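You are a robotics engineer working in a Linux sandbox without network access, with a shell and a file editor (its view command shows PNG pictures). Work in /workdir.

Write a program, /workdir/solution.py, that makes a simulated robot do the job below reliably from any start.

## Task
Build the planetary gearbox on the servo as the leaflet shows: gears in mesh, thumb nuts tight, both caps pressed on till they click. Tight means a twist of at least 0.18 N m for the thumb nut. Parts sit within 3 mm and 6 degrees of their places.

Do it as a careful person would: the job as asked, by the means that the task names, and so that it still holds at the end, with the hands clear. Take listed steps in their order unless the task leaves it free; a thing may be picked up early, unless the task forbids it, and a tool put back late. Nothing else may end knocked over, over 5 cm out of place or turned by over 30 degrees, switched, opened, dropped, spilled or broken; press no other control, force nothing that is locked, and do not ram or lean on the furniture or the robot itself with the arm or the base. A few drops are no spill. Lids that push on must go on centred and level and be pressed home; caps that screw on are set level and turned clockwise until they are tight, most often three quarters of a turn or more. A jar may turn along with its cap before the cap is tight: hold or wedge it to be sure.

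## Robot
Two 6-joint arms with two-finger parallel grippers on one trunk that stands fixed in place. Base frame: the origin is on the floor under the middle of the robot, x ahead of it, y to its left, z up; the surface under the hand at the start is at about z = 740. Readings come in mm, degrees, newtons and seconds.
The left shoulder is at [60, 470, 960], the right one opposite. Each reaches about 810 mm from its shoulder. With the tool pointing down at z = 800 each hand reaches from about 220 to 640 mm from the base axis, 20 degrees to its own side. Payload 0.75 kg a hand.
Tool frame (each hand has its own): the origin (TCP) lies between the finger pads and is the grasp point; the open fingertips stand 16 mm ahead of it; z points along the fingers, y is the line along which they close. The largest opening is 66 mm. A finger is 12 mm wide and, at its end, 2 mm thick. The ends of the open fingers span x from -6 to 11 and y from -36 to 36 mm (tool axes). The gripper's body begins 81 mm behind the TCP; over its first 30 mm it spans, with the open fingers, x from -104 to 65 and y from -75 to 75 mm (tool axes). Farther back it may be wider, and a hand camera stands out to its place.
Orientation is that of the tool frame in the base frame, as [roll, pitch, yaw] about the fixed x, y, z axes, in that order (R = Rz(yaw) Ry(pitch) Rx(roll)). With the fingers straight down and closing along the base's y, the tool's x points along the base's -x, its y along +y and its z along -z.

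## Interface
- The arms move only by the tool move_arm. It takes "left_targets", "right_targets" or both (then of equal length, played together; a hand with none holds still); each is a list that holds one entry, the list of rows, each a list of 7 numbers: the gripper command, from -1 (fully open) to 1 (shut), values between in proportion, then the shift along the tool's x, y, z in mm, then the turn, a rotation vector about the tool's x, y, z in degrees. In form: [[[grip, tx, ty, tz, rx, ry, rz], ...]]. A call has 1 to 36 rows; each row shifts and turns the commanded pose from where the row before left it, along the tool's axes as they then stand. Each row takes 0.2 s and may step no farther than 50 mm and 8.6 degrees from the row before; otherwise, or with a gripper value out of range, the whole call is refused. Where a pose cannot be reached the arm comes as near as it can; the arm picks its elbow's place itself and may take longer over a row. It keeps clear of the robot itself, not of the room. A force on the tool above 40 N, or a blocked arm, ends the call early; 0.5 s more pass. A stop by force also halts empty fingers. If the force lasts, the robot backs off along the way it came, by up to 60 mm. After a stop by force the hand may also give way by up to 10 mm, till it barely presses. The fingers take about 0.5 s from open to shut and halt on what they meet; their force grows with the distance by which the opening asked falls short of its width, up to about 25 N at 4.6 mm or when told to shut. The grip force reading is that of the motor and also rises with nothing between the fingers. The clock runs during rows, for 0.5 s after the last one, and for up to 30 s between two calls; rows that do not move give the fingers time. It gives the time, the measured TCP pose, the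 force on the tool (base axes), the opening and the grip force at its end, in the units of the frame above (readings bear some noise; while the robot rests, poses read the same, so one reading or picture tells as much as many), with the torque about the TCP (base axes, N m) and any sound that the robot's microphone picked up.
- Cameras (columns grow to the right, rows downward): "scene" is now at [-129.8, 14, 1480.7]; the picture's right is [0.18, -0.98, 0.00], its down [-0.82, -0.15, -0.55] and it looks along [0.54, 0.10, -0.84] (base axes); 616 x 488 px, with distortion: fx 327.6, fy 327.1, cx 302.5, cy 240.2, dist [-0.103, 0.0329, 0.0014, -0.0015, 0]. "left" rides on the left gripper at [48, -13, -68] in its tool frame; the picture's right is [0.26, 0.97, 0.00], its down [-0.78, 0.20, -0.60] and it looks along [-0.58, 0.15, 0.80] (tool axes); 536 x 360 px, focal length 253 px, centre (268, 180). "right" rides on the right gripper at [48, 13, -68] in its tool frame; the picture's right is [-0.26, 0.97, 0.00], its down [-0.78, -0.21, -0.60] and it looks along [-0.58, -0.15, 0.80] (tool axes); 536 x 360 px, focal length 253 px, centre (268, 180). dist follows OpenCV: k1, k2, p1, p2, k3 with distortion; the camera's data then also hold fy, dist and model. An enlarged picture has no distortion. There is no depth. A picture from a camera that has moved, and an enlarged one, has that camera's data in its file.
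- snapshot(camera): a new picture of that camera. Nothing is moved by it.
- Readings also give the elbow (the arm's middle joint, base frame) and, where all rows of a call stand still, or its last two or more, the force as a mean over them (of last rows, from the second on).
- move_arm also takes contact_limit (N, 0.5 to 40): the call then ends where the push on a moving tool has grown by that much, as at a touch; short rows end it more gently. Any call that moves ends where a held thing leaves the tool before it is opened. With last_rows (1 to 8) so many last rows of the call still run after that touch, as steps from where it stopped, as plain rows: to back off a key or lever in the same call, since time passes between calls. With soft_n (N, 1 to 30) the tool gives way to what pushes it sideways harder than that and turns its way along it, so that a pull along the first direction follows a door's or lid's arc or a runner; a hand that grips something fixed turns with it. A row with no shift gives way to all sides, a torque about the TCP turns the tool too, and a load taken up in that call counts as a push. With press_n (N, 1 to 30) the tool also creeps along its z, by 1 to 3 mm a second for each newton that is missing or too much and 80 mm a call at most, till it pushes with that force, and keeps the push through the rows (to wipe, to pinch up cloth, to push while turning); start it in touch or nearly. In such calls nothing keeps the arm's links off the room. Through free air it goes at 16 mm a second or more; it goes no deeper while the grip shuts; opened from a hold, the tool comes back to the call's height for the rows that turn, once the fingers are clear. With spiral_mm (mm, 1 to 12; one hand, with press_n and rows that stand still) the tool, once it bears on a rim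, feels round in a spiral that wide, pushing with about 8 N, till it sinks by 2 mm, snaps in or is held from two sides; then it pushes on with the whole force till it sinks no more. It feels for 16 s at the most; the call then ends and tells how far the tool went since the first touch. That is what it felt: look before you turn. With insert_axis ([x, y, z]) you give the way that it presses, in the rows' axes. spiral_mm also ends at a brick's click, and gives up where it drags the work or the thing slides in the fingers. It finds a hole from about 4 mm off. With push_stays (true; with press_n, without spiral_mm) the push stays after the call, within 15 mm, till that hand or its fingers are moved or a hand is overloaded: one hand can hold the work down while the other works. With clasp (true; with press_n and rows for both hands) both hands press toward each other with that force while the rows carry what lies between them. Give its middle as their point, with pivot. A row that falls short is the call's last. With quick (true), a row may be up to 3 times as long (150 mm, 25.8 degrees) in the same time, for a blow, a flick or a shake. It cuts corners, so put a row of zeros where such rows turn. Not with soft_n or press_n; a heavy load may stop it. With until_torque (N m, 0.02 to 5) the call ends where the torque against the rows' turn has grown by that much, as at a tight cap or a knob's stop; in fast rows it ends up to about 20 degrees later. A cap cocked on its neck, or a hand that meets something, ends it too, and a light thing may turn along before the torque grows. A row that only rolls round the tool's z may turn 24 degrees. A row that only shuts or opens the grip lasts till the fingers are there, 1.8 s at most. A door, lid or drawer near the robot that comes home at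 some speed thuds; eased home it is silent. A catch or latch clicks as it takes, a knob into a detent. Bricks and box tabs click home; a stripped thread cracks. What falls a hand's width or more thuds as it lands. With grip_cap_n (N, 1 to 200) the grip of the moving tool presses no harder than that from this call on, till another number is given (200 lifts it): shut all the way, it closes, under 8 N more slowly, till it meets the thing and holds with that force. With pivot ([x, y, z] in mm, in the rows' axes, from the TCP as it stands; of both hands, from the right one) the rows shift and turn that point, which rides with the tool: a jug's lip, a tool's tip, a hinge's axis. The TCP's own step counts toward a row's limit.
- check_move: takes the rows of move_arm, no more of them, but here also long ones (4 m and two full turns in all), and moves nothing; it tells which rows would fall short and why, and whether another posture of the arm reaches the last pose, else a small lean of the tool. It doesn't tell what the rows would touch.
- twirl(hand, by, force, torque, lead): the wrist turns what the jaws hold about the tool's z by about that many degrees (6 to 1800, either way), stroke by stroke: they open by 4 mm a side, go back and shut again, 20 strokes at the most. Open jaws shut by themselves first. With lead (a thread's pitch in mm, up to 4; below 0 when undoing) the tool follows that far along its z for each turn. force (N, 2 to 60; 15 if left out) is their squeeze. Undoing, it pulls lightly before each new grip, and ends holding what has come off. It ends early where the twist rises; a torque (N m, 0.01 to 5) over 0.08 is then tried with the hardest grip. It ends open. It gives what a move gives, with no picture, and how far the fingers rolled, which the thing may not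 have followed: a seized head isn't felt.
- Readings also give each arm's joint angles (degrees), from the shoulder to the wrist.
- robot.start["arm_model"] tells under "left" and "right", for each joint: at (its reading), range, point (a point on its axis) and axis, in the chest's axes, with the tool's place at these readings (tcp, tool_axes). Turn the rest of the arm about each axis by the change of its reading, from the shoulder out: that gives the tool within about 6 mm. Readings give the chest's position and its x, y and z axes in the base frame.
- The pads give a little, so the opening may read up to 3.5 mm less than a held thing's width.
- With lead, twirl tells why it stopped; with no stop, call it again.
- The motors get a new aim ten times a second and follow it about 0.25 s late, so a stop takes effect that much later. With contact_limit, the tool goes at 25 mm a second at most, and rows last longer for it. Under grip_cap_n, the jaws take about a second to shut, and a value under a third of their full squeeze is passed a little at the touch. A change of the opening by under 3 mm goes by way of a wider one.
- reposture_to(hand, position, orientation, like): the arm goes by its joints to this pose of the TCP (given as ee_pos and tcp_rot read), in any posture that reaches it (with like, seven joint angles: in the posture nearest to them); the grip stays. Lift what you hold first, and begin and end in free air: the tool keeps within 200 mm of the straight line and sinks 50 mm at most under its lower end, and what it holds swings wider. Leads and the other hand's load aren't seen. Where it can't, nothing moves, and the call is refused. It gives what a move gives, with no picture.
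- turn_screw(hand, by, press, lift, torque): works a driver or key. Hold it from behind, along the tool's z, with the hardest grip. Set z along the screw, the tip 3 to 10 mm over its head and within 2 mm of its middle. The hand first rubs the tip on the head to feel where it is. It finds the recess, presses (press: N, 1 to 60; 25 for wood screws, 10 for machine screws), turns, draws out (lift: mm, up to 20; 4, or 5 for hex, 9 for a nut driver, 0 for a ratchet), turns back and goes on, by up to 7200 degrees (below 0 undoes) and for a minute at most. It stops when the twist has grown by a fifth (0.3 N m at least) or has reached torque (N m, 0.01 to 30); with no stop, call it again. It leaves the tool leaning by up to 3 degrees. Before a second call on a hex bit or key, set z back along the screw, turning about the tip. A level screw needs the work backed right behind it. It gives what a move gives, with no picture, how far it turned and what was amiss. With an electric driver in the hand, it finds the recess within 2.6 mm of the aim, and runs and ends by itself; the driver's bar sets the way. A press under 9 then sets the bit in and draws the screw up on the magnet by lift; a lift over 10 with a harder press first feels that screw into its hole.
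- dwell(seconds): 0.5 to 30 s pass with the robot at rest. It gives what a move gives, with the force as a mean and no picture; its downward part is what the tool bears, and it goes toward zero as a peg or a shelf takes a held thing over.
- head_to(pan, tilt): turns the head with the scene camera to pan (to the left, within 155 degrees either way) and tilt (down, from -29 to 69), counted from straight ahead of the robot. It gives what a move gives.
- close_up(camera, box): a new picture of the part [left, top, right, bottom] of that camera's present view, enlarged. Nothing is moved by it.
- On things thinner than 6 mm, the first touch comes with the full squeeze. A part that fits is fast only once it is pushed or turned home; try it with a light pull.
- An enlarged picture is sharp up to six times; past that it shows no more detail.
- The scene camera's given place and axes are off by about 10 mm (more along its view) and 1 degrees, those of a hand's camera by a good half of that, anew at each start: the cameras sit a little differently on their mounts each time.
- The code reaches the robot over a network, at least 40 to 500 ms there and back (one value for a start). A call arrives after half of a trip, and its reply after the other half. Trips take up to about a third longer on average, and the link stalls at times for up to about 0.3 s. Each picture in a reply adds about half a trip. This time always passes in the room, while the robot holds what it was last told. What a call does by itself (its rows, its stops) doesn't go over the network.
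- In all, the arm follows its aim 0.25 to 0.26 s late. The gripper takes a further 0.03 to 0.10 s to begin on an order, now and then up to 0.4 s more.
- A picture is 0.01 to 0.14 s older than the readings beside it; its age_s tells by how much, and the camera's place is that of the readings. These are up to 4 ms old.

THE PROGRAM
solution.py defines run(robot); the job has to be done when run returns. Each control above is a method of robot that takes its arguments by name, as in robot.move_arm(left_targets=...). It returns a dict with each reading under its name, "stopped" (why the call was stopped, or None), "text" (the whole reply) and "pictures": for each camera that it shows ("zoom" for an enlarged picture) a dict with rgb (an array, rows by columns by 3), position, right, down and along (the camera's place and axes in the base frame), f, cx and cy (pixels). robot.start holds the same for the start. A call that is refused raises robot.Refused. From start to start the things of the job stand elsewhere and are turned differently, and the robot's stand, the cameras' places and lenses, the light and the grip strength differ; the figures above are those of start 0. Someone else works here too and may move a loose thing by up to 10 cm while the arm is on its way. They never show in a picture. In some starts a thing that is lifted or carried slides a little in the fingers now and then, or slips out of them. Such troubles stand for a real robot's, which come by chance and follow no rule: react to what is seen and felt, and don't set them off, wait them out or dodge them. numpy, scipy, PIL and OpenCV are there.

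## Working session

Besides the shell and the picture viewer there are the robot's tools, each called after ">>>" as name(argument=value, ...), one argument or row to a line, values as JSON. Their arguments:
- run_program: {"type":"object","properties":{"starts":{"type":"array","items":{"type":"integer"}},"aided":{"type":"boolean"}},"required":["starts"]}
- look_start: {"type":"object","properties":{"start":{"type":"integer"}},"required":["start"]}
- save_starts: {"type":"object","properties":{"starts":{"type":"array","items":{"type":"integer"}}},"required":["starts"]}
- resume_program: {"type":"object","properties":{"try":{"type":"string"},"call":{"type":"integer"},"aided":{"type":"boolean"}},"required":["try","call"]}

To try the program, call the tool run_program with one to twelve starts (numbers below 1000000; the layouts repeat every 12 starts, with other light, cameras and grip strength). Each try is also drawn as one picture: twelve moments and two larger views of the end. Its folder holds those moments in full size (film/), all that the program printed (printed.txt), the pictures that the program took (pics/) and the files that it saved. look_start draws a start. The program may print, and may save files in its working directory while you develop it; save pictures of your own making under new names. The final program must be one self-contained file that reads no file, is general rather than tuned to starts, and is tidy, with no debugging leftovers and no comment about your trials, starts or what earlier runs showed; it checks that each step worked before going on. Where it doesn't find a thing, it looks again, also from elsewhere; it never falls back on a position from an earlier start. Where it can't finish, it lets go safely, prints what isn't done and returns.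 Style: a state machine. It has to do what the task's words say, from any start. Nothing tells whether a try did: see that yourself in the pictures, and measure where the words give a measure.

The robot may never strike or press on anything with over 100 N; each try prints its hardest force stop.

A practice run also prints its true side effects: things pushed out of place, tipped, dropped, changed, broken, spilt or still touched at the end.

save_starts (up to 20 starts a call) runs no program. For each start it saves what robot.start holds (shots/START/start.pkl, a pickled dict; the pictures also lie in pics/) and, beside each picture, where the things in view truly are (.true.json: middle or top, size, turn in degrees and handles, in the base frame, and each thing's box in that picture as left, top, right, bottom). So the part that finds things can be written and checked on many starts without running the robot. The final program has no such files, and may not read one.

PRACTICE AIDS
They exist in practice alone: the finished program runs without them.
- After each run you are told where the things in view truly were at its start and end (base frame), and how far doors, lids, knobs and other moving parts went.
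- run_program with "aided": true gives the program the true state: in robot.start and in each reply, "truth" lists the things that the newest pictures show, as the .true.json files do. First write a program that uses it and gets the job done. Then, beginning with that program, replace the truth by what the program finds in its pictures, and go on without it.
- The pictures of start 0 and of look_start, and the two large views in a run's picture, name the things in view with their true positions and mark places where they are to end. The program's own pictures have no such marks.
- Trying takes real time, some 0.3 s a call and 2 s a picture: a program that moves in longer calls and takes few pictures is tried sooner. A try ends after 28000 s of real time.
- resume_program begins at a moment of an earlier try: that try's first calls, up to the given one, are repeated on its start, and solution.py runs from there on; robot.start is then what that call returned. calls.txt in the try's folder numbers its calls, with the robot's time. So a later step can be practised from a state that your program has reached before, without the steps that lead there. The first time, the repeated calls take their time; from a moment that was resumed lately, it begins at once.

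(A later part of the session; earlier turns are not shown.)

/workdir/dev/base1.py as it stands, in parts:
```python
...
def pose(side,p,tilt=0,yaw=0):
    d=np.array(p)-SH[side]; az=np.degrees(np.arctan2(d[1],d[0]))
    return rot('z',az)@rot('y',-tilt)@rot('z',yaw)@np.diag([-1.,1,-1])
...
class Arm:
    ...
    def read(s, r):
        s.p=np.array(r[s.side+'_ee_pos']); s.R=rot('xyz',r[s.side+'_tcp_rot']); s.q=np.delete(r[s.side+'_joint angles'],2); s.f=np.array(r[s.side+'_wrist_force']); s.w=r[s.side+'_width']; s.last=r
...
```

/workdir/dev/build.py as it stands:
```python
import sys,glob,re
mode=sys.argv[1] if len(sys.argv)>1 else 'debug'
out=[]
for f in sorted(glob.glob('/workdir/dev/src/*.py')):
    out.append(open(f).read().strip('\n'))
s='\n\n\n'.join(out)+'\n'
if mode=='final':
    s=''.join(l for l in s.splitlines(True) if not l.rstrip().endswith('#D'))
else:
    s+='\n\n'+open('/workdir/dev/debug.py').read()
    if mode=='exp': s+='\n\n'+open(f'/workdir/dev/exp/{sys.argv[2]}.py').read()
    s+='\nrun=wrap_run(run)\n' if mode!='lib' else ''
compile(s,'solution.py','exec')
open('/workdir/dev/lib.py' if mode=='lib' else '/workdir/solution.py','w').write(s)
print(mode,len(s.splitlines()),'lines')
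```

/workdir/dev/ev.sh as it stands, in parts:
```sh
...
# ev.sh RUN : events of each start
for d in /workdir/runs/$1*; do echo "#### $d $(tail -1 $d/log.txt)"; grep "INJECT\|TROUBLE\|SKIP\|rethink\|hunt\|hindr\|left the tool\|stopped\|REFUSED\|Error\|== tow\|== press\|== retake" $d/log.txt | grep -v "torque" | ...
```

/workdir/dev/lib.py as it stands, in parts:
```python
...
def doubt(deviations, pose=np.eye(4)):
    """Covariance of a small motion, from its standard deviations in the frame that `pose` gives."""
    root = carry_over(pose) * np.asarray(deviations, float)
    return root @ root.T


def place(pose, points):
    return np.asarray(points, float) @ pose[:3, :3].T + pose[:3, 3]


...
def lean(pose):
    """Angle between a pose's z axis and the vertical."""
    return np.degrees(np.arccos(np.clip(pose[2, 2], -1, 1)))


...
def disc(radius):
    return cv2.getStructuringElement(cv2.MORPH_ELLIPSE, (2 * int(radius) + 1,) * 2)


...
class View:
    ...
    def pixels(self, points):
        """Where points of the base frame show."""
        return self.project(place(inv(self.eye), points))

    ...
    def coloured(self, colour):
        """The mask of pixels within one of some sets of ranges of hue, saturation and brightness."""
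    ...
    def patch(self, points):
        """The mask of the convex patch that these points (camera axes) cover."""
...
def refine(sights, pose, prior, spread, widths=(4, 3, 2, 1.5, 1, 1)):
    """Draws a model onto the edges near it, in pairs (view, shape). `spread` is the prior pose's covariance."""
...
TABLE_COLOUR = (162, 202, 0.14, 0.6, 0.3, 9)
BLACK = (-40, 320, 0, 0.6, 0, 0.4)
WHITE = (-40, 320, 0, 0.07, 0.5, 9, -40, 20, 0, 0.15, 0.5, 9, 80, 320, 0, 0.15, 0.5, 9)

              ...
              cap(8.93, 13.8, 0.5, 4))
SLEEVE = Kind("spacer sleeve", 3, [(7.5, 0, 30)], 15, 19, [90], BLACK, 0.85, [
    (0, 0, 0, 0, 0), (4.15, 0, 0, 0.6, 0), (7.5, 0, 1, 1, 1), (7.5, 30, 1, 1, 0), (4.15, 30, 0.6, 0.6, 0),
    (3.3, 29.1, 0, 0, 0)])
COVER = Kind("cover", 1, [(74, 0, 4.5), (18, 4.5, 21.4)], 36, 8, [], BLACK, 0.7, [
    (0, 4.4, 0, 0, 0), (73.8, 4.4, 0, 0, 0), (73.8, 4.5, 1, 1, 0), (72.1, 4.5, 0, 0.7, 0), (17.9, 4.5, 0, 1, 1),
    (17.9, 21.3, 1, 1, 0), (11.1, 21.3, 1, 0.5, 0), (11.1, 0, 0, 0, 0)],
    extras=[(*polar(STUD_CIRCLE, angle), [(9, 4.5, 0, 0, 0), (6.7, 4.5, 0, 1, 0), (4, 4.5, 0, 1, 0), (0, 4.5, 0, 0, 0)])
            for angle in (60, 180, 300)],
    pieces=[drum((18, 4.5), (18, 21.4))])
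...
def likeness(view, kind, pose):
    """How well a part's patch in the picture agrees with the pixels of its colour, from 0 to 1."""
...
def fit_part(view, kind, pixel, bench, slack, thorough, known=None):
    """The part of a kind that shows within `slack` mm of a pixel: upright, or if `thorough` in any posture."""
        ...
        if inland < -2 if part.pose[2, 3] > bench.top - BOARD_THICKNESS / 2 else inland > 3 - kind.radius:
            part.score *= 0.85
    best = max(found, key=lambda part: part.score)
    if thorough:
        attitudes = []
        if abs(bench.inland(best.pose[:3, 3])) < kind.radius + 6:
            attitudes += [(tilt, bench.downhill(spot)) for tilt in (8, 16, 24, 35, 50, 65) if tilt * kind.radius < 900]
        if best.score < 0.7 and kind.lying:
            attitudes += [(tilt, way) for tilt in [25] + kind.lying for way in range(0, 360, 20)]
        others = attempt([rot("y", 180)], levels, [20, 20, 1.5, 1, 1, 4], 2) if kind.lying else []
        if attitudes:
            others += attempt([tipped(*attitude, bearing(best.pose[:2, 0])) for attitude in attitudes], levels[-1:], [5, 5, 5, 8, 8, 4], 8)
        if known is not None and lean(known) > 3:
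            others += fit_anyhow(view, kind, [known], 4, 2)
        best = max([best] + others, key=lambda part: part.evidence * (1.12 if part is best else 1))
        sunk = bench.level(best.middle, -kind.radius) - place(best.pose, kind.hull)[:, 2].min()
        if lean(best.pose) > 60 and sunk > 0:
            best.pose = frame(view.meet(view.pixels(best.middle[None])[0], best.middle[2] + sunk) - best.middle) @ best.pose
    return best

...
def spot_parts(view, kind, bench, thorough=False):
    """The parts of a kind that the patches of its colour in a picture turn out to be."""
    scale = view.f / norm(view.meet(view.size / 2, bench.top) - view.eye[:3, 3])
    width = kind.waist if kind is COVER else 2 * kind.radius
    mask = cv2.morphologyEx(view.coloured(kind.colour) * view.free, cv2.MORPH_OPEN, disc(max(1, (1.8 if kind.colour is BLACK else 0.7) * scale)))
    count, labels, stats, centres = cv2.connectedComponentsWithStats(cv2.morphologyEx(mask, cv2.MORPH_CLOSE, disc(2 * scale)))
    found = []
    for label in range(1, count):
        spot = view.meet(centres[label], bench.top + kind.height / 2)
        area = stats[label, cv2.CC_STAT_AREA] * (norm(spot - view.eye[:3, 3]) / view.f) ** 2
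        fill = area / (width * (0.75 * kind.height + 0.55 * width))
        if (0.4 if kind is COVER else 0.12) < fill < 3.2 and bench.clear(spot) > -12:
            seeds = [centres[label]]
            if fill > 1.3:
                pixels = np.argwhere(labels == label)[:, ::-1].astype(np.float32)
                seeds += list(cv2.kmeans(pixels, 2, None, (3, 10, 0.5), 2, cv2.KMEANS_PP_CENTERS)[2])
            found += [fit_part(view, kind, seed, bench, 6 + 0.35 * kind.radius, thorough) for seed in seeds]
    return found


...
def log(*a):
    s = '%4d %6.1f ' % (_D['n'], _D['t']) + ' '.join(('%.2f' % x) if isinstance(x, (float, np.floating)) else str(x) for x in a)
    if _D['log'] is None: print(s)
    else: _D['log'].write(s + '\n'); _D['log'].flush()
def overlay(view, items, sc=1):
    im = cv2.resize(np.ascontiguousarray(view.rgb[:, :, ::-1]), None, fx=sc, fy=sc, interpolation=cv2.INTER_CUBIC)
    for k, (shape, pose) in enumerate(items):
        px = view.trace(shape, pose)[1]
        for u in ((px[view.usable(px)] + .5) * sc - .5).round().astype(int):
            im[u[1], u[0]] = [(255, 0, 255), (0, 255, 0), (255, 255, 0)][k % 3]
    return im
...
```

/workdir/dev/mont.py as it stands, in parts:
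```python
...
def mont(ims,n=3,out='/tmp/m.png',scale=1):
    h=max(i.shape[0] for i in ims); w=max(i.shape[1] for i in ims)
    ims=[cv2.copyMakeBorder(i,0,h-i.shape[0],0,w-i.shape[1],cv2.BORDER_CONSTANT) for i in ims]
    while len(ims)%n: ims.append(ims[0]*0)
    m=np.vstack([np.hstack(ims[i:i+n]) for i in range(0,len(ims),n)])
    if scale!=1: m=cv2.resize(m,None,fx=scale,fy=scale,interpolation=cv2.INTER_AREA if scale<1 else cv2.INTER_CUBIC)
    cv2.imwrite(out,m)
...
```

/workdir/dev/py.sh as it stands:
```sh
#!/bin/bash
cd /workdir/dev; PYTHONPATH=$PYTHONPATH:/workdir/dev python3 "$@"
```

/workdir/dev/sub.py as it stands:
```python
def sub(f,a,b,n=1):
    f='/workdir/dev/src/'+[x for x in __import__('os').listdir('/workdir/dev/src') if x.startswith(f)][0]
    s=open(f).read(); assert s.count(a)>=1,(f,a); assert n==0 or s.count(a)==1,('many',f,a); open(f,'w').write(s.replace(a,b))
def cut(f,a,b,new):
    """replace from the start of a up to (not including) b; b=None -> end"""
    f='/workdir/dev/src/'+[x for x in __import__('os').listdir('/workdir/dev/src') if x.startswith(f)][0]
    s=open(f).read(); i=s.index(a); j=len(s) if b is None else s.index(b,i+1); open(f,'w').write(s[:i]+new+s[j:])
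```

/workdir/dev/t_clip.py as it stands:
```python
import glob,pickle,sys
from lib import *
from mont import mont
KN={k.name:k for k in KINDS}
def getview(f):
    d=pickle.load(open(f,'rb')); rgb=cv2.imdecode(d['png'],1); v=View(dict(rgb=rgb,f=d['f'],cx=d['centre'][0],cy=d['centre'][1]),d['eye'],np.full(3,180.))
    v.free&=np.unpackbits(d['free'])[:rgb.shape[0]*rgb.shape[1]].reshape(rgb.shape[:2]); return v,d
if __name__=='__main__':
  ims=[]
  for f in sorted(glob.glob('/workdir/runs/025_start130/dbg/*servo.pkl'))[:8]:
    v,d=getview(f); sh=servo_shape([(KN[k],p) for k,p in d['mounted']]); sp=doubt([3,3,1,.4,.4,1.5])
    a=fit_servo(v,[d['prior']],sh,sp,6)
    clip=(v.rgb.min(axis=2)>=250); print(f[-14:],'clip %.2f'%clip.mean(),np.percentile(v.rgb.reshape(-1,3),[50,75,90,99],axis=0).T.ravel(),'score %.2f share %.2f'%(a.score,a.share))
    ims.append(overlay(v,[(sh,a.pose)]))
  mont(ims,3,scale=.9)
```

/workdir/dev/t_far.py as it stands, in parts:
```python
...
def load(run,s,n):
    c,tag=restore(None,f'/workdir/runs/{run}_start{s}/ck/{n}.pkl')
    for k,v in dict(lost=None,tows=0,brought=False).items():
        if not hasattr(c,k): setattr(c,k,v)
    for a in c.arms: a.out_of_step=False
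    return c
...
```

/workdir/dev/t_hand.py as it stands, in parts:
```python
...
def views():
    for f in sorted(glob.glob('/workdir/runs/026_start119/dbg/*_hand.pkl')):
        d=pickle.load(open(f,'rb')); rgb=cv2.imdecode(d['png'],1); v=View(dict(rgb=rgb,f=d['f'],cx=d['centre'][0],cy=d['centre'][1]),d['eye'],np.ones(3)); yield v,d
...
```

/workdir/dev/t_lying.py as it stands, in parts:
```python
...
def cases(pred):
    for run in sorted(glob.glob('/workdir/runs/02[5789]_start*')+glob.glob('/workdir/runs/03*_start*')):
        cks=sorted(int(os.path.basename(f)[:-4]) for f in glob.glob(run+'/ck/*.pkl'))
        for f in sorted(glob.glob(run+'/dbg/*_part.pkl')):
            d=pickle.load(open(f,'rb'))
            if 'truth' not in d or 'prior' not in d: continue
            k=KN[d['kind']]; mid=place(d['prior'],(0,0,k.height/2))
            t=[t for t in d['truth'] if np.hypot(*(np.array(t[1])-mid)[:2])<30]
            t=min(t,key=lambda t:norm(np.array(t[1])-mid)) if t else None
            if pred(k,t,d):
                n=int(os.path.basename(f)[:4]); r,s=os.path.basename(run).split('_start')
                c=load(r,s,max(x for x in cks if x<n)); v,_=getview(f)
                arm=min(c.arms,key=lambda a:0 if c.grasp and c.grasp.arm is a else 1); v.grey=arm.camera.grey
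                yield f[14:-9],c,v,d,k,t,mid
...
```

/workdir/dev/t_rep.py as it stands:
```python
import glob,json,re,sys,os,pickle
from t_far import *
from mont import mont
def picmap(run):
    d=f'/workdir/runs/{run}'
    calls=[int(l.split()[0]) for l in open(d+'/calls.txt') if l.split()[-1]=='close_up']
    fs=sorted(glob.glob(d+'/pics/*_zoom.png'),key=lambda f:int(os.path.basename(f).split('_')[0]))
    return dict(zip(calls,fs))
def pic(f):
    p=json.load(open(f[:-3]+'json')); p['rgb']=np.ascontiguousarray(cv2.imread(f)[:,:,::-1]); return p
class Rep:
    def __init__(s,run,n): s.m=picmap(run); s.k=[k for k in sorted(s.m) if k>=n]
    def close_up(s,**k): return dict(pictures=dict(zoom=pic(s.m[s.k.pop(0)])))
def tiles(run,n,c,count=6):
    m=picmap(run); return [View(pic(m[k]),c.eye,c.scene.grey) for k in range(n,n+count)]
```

View /tmp/m.png

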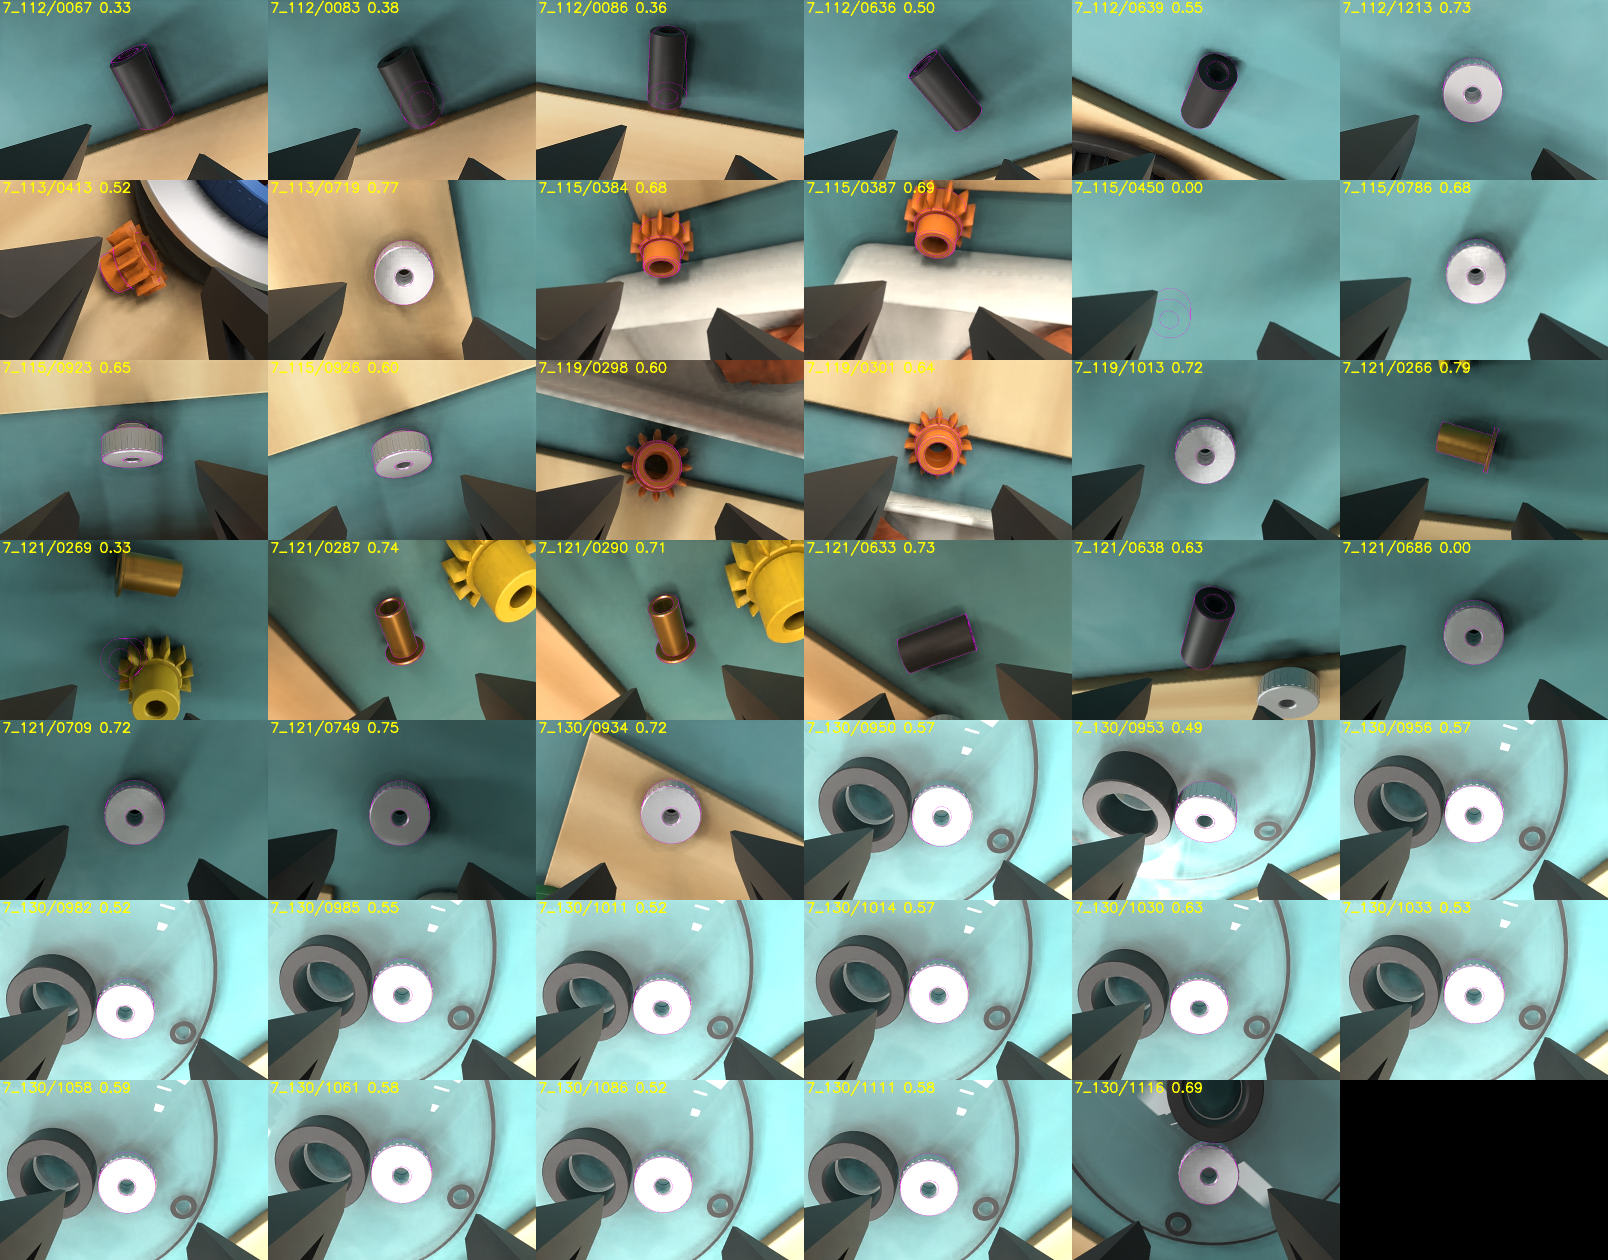

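```bash
cd /workdir/dev; cat > /tmp/t.py <<'E'
from t_lying import *
import lib
I,O=[],[]; views=[]
for run in sorted(glob.glob('/workdir/runs/02[57]_start*')):
    cks=sorted(int(os.path.basename(f)[:-4]) for f in glob.glob(run+'/ck/*.pkl')); r,s=os.path.basename(run).split('_start'); c=load(r,s,cks[3])
    for f in sorted(glob.glob(run+'/dbg/*_part.pkl')):
        v,d=getview(f)
        if d['kind'] not in ('spacer sleeve','cover'): continue
        k=KN[d['kind']]; pose=d['poses'][0]
        arm=min(c.arms,key=lambda a:0); 
        side='left' if (d['eye'][:3,3][1]>-999 and True) else 'right'
        ck=load(r,s,max(x for x in cks if x<int(os.path.basename(f)[:4]))); arm=ck.grasp.arm if ck.grasp else ck.left
        m=re.findall(r'\n *(\d+) +[\d.]+ grasp (left|right)',open(run+'/log.txt').read()); side=[b for a,b in m if int(a)<int(os.path.basename(f)[:4])][-1]
        v.grey=getattr(ck,side).camera.grey; v.coloured(BLACK)
        e=refine([(v,k.shape)],pose,pose,doubt([.1]*6),(1,)).score
        if e<.65: continue
        ins=v.patch(place(pose,k.pieces[0])); band=int(4*v.f/pose[2,3]); ar=cv2.dilate(ins,disc(band+2))-cv2.dilate(ins,disc(2)); ins=cv2.erode(ins,disc(2))
        views.append((f[14:-9],k,v._hsv[(ins&v.free)>0][::5],v._hsv[(ar&v.free)>0][::5]))
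pickle.dump([(n,k.name,a,b) for n,k,a,b in views],open('/tmp/blk.pkl','wb')); print(len(views))
E
./py.sh /tmp/t.py; cat > /tmp/t2.py <<'E'
import pickle,numpy as np
np.set_printoptions(precision=2,suppress=True,linewidth=200)
V=pickle.load(open('/tmp/blk.pkl','rb'))
def m(h,col): return np.any([((h>=r[:,0])&(h<=r[:,1])).all(1) for r in np.reshape(col,(-1,3,2))],axis=0)
C={'old':(-40,320,0,.6,0,.4),
 'a':(-40,320,0,.3,0,.45,-40,320,0,.6,0,.16),
 'b':(-40,320,0,.25,0,.45,-40,320,0,.6,0,.12),
 'c':(-40,150,0,.6,0,.4,210,320,0,.6,0,.4,-40,320,0,.25,0,.45,-40,320,0,.6,0,.12),
 'd':(-40,320,0,.3,0,.5,-40,320,0,.45,0,.2,-40,320,0,.7,0,.1),
 'e':(-40,320,0,.22,0,.55,-40,320,0,.35,0,.3,-40,320,0,.7,0,.12)}
for kind in ('spacer sleeve','cover'):
  for n,c in C.items():
    d=np.array([(m(a,c).mean(),m(b,c).mean()) for _,k,a,b in V if k==kind]); x=d[:,0]-d[:,1]
    print(kind[:6],n,len(d),'in',np.percentile(d[:,0],[0,10,50]),'out',np.percentile(d[:,1],[50,90,100]),'diff',np.percentile(x,[0,10,25,50]))
A=np.vstack([a for _,k,a,b in V if k!='cover']);B=np.vstack([b for _,k,a,b in V if k!='cover'])
vb=[0,.05,.1,.15,.2,.25,.3,.4,.5,.7]; sb=[0,.1,.2,.3,.4,.5,.6,1]
for X in (A,B[(B[:,0]>150)&(B[:,0]<210)],B[~((B[:,0]>150)&(B[:,0]<210))]): print((np.histogram2d(X[:,1],X[:,2],[sb,vb])[0]/(len(A) if X is A else len(B))*1000).round().astype(int))
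E
python3 /tmp/t2.py
```

```text
83
spacer old 68 in [0.29 0.63 0.98] out [0.04 0.16 0.3 ] diff [0.29 0.56 0.82 0.89]
spacer a 68 in [0.28 0.57 0.84] out [0.   0.04 0.12] diff [0.28 0.56 0.72 0.83]
spacer b 68 in [0.21 0.46 0.69] out [0.   0.02 0.06] diff [0.21 0.46 0.57 0.68]
spacer c 68 in [0.21 0.52 0.72] out [0.   0.07 0.11] diff [0.21 0.52 0.59 0.71]
spacer d 68 in [0.32 0.66 0.88] out [0.   0.06 0.16] diff [0.32 0.63 0.8  0.86]
spacer e 68 in [0.48 0.72 0.88] out [0.   0.03 0.13] diff [0.48 0.71 0.81 0.88]
cover old 15 in [0.62 0.79 0.96] out [0.   0.05 0.23] diff [0.62 0.76 0.86 0.9 ]
cover a 15 in [0.7  0.74 0.84] out [0.   0.17 0.47] diff [0.41 0.71 0.75 0.8 ]
cover b 15 in [0.5  0.56 0.75] out [0.   0.17 0.47] diff [0.28 0.52 0.59 0.67]
cover c 15 in [0.55 0.75 0.87] out [0.   0.17 0.47] diff [0.28 0.58 0.67 0.87]
cover d 15 in [0.73 0.77 0.88] out [0.   0.28 0.51] diff [0.44 0.67 0.74 0.78]
cover e 15 in [0.63 0.74 0.88] out [0.   0.39 0.42] diff [0.46 0.53 0.64 0.77]
[[  5   5  12  32  68 126 185  51  23]
 [  6   4   5  13  21  22  24   5   0]
 [  5   2   4  26  63  46  24   4   1]
 [  5   3   9  40  43  12  18   4   0]
 [  4   3  10  15   7   3   0   0   0]
 [  3   4  15   5   0   0   0   0   0]
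 [  5   3   3   0   0   0   0   0   0]]
[[  0   0   0   0   0   0   0   0   0]
 [  0   0   0   0   0   0   0   0   0]
 [  0   0   0   0   0   1   3   6  13]
 [  0   0   0   1   2   5  31  63 291]
 [  0   0   1   1   2   2   1   1   0]
 [  0   0   0   0   0   0   0   0   0]
 [  0   0   0   0   0   0   0   0   0]]
[[ 0  0  0  0  0  0  0  0  1]
 [ 0  0  0  0  0  0  1  1  0]
 [ 0  0  0  0  0  0  1  0  0]
 [ 0  0  0  0  0  1  3  4 20]
 [ 0  0  0  0  0  1  5 12 19]
 [ 0  0  0  0  0  0  1  1  3]
 [ 0  0  0  0  0  0  0  0  3]]
```

```bash
cd /workdir/dev; cat > /tmp/t.py <<'E'
from t_lying import *
import lib
cs=[x for x in cases(lambda k,t,d:k is SLEEVE and (not t or t[2]>8)) if x[-1][2]<785]
E_=(-40,320,0,.22,0,.55,-40,320,0,.35,0,.3,-40,320,0,.7,0,.12)
F_=(-40,320,0,.22,0,.55,-40,320,0,.36,0,.26,-40,320,0,.5,0,.17,-40,320,0,.8,0,.1)
ims=[]
for col in (BLACK,E_,F_):
  SLEEVE.colour=col
  for name,c,v,d,k,t,mid in cs:
    v._masks={}
    p=fit_part(v,k,v.pixels(mid[None])[0],c.bench,20,True,d['known'])
    f=refine([(v,k.shape)],inv(v.eye)@p.pose,inv(v.eye)@p.pose,doubt([.1]*6),(1,))
    print(name,k.name[:8],t and t[2],'lean %.0f score %.2f edge %.2f like %.2f ev %.0f'%(lean(p.pose),p.score,f.score,likeness(v,k,f.pose),p.evidence))
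    if name[-4:] in('0067','0083','0086'):
        im=overlay(v,[(k.shape,inv(v.eye)@p.pose)]); im[v.coloured(col)>0,1]+=60; ims.append(im[40:300,130:400])
mont(ims,3,scale=1.4)
E
./py.sh /tmp/t.py
```

```text
027_start112/dbg/0067 spacer s 90 lean 87 score 0.33 edge 0.49 like 0.42 ev 27
027_start112/dbg/0083 spacer s 90 lean 26 score 0.38 edge 0.58 like 0.44 ev 34
027_start112/dbg/0086 spacer s 90 lean 26 score 0.36 edge 0.53 like 0.47 ev 32
027_start112/dbg/0636 spacer s 90 lean 89 score 0.50 edge 0.77 like 0.43 ev 58
027_start112/dbg/0639 spacer s 90 lean 92 score 0.55 edge 0.74 like 0.55 ev 72
027_start121/dbg/0269 spacer s None lean 28 score 0.33 edge 0.51 like 0.41 ev 24
027_start121/dbg/0633 spacer s 90 lean 88 score 0.73 edge 0.69 like 0.81 ev 123
027_start121/dbg/0638 spacer s 90 lean 89 score 0.63 edge 0.77 like 0.53 ev 88
027_start112/dbg/0067 spacer s 90 lean 87 score 0.51 edge 0.49 like 0.93 ev 63
027_start112/dbg/0083 spacer s 90 lean 87 score 0.52 edge 0.48 like 0.97 ev 64
027_start112/dbg/0086 spacer s 90 lean 26 score 0.53 edge 0.53 like 1.00 ev 69
027_start112/dbg/0636 spacer s 90 lean 89 score 0.78 edge 0.77 like 1.00 ev 140
027_start112/dbg/0639 spacer s 90 lean 92 score 0.67 edge 0.74 like 0.79 ev 104
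027_start121/dbg/0269 spacer s None lean 27 score 0.14 edge 0.42 like 0.11 ev 4
027_start121/dbg/0633 spacer s 90 lean 88 score 0.81 edge 0.69 like 1.00 ev 150
027_start121/dbg/0638 spacer s 90 lean 89 score 0.73 edge 0.77 like 0.68 ev 116
027_start112/dbg/0067 spacer s 90 lean 87 score 0.51 edge 0.49 like 0.93 ev 62
027_start112/dbg/0083 spacer s 90 lean 87 score 0.52 edge 0.48 like 0.97 ev 64
027_start112/dbg/0086 spacer s 90 lean 26 score 0.53 edge 0.53 like 0.99 ev 68
027_start112/dbg/0636 spacer s 90 lean 89 score 0.77 edge 0.77 like 0.99 ev 139
027_start112/dbg/0639 spacer s 90 lean 92 score 0.70 edge 0.74 like 0.88 ev 116
027_start121/dbg/0269 spacer s None lean 27 score 0.16 edge 0.42 like 0.14 ev 5
027_start121/dbg/0633 spacer s 90 lean 88 score 0.79 edge 0.69 like 0.98 ev 144
027_start121/dbg/0638 spacer s 90 lean 89 score 0.74 edge 0.77 like 0.71 ev 121
```

View /tmp/m.png

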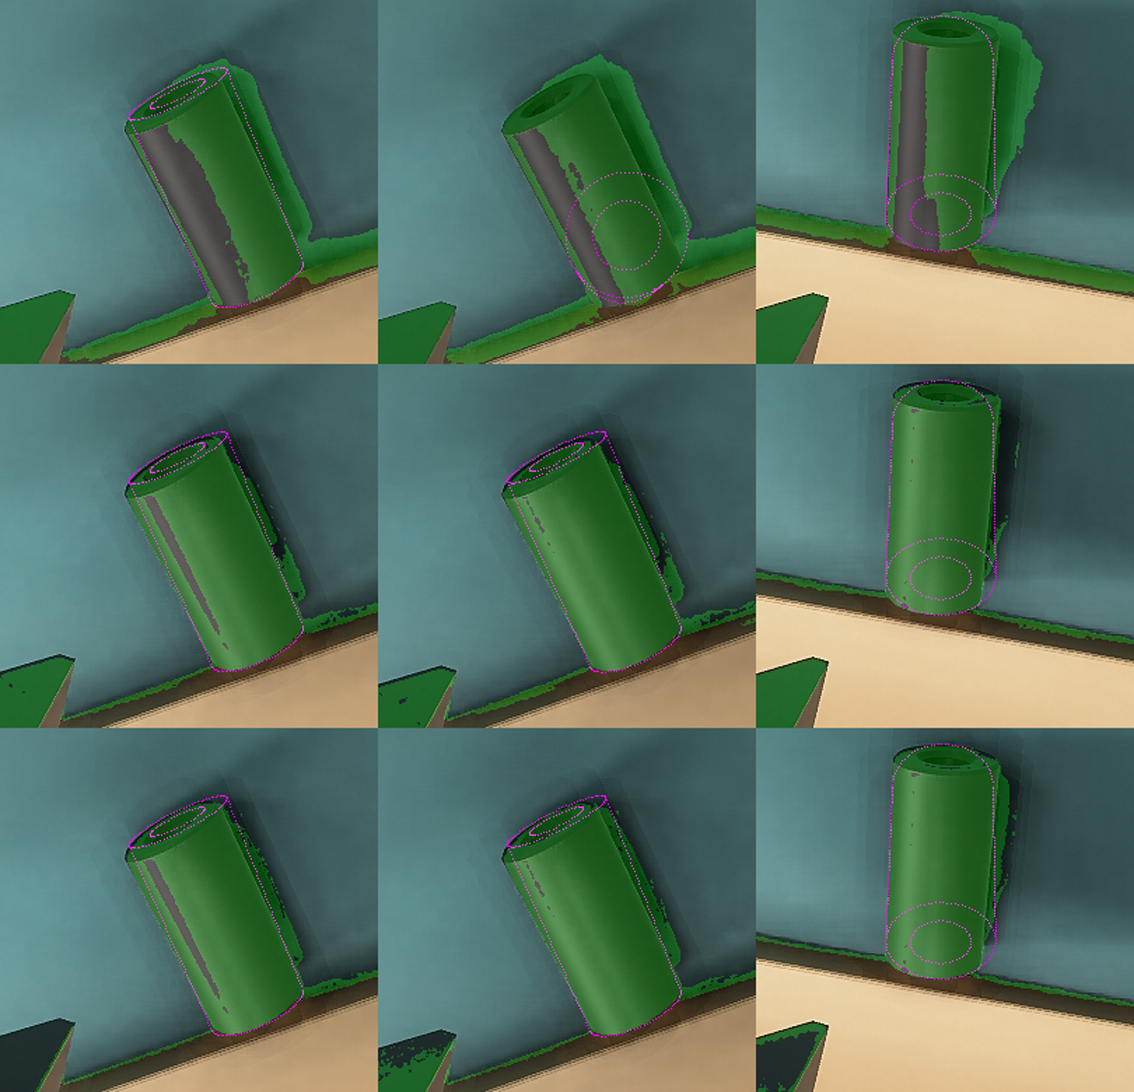

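```bash
cd /workdir/dev; cat > /tmp/e.py <<'E'
from sub import *
sub('30','BLACK = (-40, 320, 0, 0.6, 0, 0.4)\n','BLACK = (-40, 320, 0, 0.22, 0, 0.55, -40, 320, 0, 0.36, 0, 0.26, -40, 320, 0, 0.5, 0, 0.17, -40, 320, 0, 0.8, 0, 0.1)\nDARK = (-40, 320, 0, 0.6, 0, 0.4)\n')
sub('30','36, 8, [], BLACK, 0.7','36, 8, [], DARK, 0.7')
sub('60','''            attitudes += [(tilt, way) for tilt in [25] + kind.lying for way in range(0, 360, 20)]''',
'''            attitudes += [(tilt, way) for tilt in [25] * (kind.radius > 8) + kind.lying for way in range(0, 360, 8)]''')
sub('60','levels[-1:], [5, 5, 5, 8, 8, 4], 8)','levels[-1:], [5, 5, 5, 8, 8, 4], 14)')
sub('60','''disc(max(1, (1.8 if kind.colour is BLACK else 0.7) * scale)))
    count, labels, stats, centres = cv2.connectedComponentsWithStats(cv2.morphologyEx(mask, cv2.MORPH_CLOSE, disc(2 * scale)))''',
'''disc(max(1, (1.8 if kind in (SLEEVE, COVER) else 0.7) * scale)))
    mask = cv2.morphologyEx(mask, cv2.MORPH_CLOSE, disc((5 if kind is COVER else 2) * scale))
    count, labels, stats, centres = cv2.connectedComponentsWithStats(mask)''')
sub('60','(0.4 if kind is COVER else 0.12) < fill','(0.25 if kind is COVER else 0.12) < fill')
E
./py.sh /tmp/e.py; python3 build.py lib; ./py.sh t_lying.py | grep -v "thumb nu None"; ./py.sh t_sur.py
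```

```text
lib 2240 lines
   0    0.0 board 0.94 1.00 [539.21 126.2  745.82] 0.48
0 t 4.7 77 19 board [539. 126. 745.] 0.5 miss []
     [thumb nut [441. -96. 752.] 0.68 lean 0] [thumb nut [744. 276. 743.] 0.33 lean 0] [spacer sleeve [752.  96. 751.] 0.28 lean 0]
   0    0.0 board 0.93 1.00 [553.49 115.18 746.41] 0.99
1 t 4.0 66 17 board [553. 115. 746.] 1.0 miss []
     spacer [542.0, -188.0] e3.1 s0.69 lean 0/0;
   0    0.0 board 0.93 1.00 [537.29 113.1  746.59] -0.66
2 t 4.7 68 18 board [537. 113. 746.] -0.7 miss []
     planet [585.0, 443.0] e8.1 s0.47 lean 0/25; sun [386.0, 188.0] e4.5 s0.40 lean 1/20; [spacer sleeve [738.  58. 752.] 0.28 lean 0]
   0    0.0 board 0.94 1.00 [542.17 118.46 746.1 ] 0.10
3 t 6.3 81 18 board [542. 118. 746.] 0.1 miss []
     [thumb nut [ 431. -176.  753.] 0.63 lean 0] [spacer sleeve [749.  91. 752.] 0.27 lean 0]
   0    0.0 board 0.96 1.00 [547.61 118.29 747.34] -0.31
4 t 3.9 54 17 board [548. 118. 747.] -0.3 miss []
     [thumb nut [275. -36. 745.] 0.75 lean 0] spacer [381.0, 228.0] e8.8 s0.36 lean 0/90;
   0    0.0 board 0.92 1.00 [539.11 122.8  747.36] 0.31
5 t 5.0 75 18 board [539. 123. 747.] 0.3 miss []
     [thumb nut [427.  72. 754.] 0.66 lean 0] [thumb nut [732. 299. 745.] 0.32 lean 0]
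   0    0.0 board 0.89 1.00 [523.56 114.42 745.71] -0.85
6 t 6.8 80 19 board [524. 114. 746.] -0.8 miss []
     [thumb nut [399. 105. 752.] 0.72 lean 0] [spacer sleeve [738.  54. 752.] 0.29 lean 0] [thumb nut [716. 240. 743.] 0.25 lean 0]
   0    0.0 board 0.93 0.99 [561.41 116.89 747.26] 0.16
7 t 4.0 77 15 board [561. 117. 747.] 0.2 miss ['flanged bush', 'thumb nut']
     [flanged bush [681. 199. 758.] 0.71 lean 0] planet [682.0, 445.0] e6.8 s0.55 lean 0/17;
   0    0.0 board 0.91 1.00 [540.06 120.48 745.01] -0.33
8 t 5.9 79 18 board [540. 120. 745.] -0.3 miss []
     [thumb nut [662. 147. 752.] 0.27 lean 0]
   0    0.0 board 0.93 1.00 [541.63 121.99 746.77] 0.11
9 t 6.0 79 18 board [542. 122. 747.] 0.1 miss []
     spacer [677.0, 91.0] e13.6 s0.81 lean 0/0; [thumb nut [420. 103. 753.] 0.69 lean 0] planet [405.0, 445.0] e8.6 s0.53 lean 0/23; [spacer sleeve [743.  61. 753.] 0.29 lean 0]
   0    0.0 board 0.91 1.00 [540.33 121.08 746.67] 0.23
10 t 5.6 89 19 board [540. 121. 746.] 0.2 miss []
     [thumb nut [ 414. -152.  753.] 0.70 lean 0] [thumb nut [727. 232. 745.] 0.31 lean 0] [spacer sleeve [751.  52. 752.] 0.29 lean 0]
   0    0.0 board 0.90 1.00 [538.45 119.68 746.13] -0.17
11 t 6.1 79 18 board [538. 120. 746.] -0.2 miss []
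     planet [498.0, 444.0] e9.2 s0.43 lean 0/24; [spacer sleeve [744.  70. 752.] 0.26 lean 0]Traceback (most recent call last):
  File "/workdir/dev/t_lying.py", line 21, in <module>
    t0=time.time(); p=fit_part(v,k,v.pixels(mid[None])[0],c.bench,20,True,d['known'])
                      ~~~~~~~~^^^^^^^^^^^^^^^^^^^^^^^^^^^^^^^^^^^^^^^^^^^^^^^^^^^^^^^
  File "/workdir/dev/lib.py", line 1000, in fit_part
    attitudes += [(tilt, way) for tilt in [25] * (kind.radius > 8) + kind.lying for way in range(0, 360, 8)]
                                          ~~~~~^~~~~~~~~~~~~~~~~~~
TypeError: can't multiply sequence by non-int of type 'numpy.bool'
```

```bash
cd /workdir/dev; sed -i 's/\[25\] \* (kind.radius > 8)/[25] * (kind is not SLEEVE)/' src/60_bench.py; python3 build.py lib; ./py.sh t_lying.py | grep -v "thumb nu None"; for f in /workdir/runs/0[12]*/log.txt; do grep -H -B4 "held thing left" $f | grep -v "settle\|==" | cut -c15-150; done; grep -c gripped /workdir/runs/02[57]*/log.txt | awk -F: '{s+=$2} END {print s}'
```

```text
lib 2240 lines
027_start112/dbg/0067 spacer s 90 lean 89 score 0.71 edge 0.74 like 0.93 0.4s
027_start112/dbg/0083 spacer s 90 lean 89 score 0.73 edge 0.72 like 0.97 0.4s
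027_start112/dbg/0086 spacer s 90 lean 89 score 0.78 edge 0.75 like 1.00 0.4s
027_start112/dbg/0636 spacer s 90 lean 89 score 0.77 edge 0.77 like 0.99 0.4s
027_start112/dbg/0639 spacer s 90 lean 89 score 0.75 edge 0.80 like 0.88 0.4s
027_start113/dbg/0413 planet g 127 lean 124 score 0.68 edge 0.67 like 0.95 0.8s
027_start115/dbg/0384 planet g 19 lean 19 score 0.68 edge 0.68 like 1.00 1.0s
027_start115/dbg/0387 planet g 19 lean 18 score 0.69 edge 0.69 like 1.00 0.9s
027_start115/dbg/0450 magnet c None lean 0 score 0.00 edge 0.01 like 0.00 0.4s
027_start115/dbg/0923 thumb nu 51 lean 50 score 0.65 edge 0.72 like 0.82 1.0s
027_start115/dbg/0926 thumb nu 51 lean 50 score 0.60 edge 0.72 like 0.71 0.9s
027_start119/dbg/0298 planet g 23 lean 24 score 0.59 edge 0.68 like 0.75 1.0s
027_start119/dbg/0301 planet g 23 lean 22 score 0.64 edge 0.65 like 0.95 0.9s
027_start121/dbg/0266 flanged  98 lean 98 score 0.78 edge 0.77 like 1.00 0.6s
027_start121/dbg/0269 spacer s None lean 84 score 0.07 edge 0.43 like 0.03 0.5s
027_start121/dbg/0287 flanged  98 lean 100 score 0.74 edge 0.69 like 1.00 0.8s
027_start121/dbg/0290 flanged  98 lean 99 score 0.71 edge 0.69 like 1.00 0.7s
027_start121/dbg/0633 spacer s 90 lean 92 score 0.79 edge 0.69 like 0.98 0.5s
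027_start121/dbg/0638 spacer s 90 lean 91 score 0.74 edge 0.76 like 0.72 0.5s
018_start0/log.txt- 547  977.6 0.04
018_start0/log.txt- 549  978.9 77.98 [('thumb nut', [509.0, 227.0, 834.0], 0, -150.0), ('gearbox s', [480.0, 170.0, 794.0], 0, -87.0)]
018_start0/log.txt: 554  988.8   >> move_arm stopped in row 18 (left hand): the held thing left the tool; the commanded pose is now the 
021_start12/log.txt- 425  701.2 inspect cover 0.87 moved [ 1.14 -0.11  0.15] lean 0.35 z -0.59
021_start12/log.txt- 428  706.6 gripped 35.00 33.80 [-0.87 -0.26 -0.47  0.04 -0.14  0.14]
021_start12/log.txt: 429  709.1   >> move_arm stopped in row 8 (right hand): the held thing left the tool; the commanded pose is now the
025_start121/log.txt- 595 1121.4 gripped 24.90 33.20 [ 0.49  0.54  0.1  -0.23  0.31 -0.33]
025_start121/log.txt: 598 1127.6   >> move_arm heard: thud | stopped in row 10 (left hand): the held thing left the tool; the commanded 
025_start126/log.txt: 798 1426.5   >> move_arm stopped in row 4 (left hand): the held thing left the tool; the commanded pose is now the
025_start128/log.txt- 363  662.2 gripped 13.90 25.50 [1.09 0.19 1.7  0.03 0.1  0.03]
025_start128/log.txt: 366  668.0   >> move_arm stopped in row 9 (left hand): the held thing left the tool; the commanded pose is now the
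027_start119/log.txt-1124 1688.8 gripped 25.00 31.90 [-0.7  -0.04  1.11  0.04  0.17 -0.14]
027_start119/log.txt:1127 1698.4   >> move_arm stopped in row 30 (left hand): the held thing left the tool; the commanded pose is now th

027_start119/log.txt-1177 1785.5 load 0.56 0.74 shift [-1.58 -0.12  6.23  1.03 -1.23  0.04] pose [ 0.02  0.01 -1.   -1.93 -0.26 26.04]
027_start119/log.txt-1178 1785.5 servo 0.25 0.52 shift [ 16.86   0.1    6.68   0.95  -1.22 -16.28]
027_start119/log.txt-1178 1785.5 TROUBLE the servo is not where it was
027_start119/log.txt:1180 1790.3   >> move_arm stopped in row 4 (left hand): the held thing left the tool; the commanded pose is now the
027_start121/log.txt-1115 2065.8 gripped 43.10 33.20 [ 0.81  0.45 -0.27 -0.07  0.27 -0.  ]
027_start121/log.txt:1118 2073.1   >> move_arm heard: thud | stopped in row 15 (left hand): the held thing left the tool; the commanded 
027_start130/log.txt- 526  804.6 gripped 34.90 32.70 [ 2.19  0.06  0.19  0.03 -0.04  0.23]
027_start130/log.txt: 527  806.8   >> move_arm stopped in row 8 (right hand): the held thing left the tool; the commanded pose is now th
344
```

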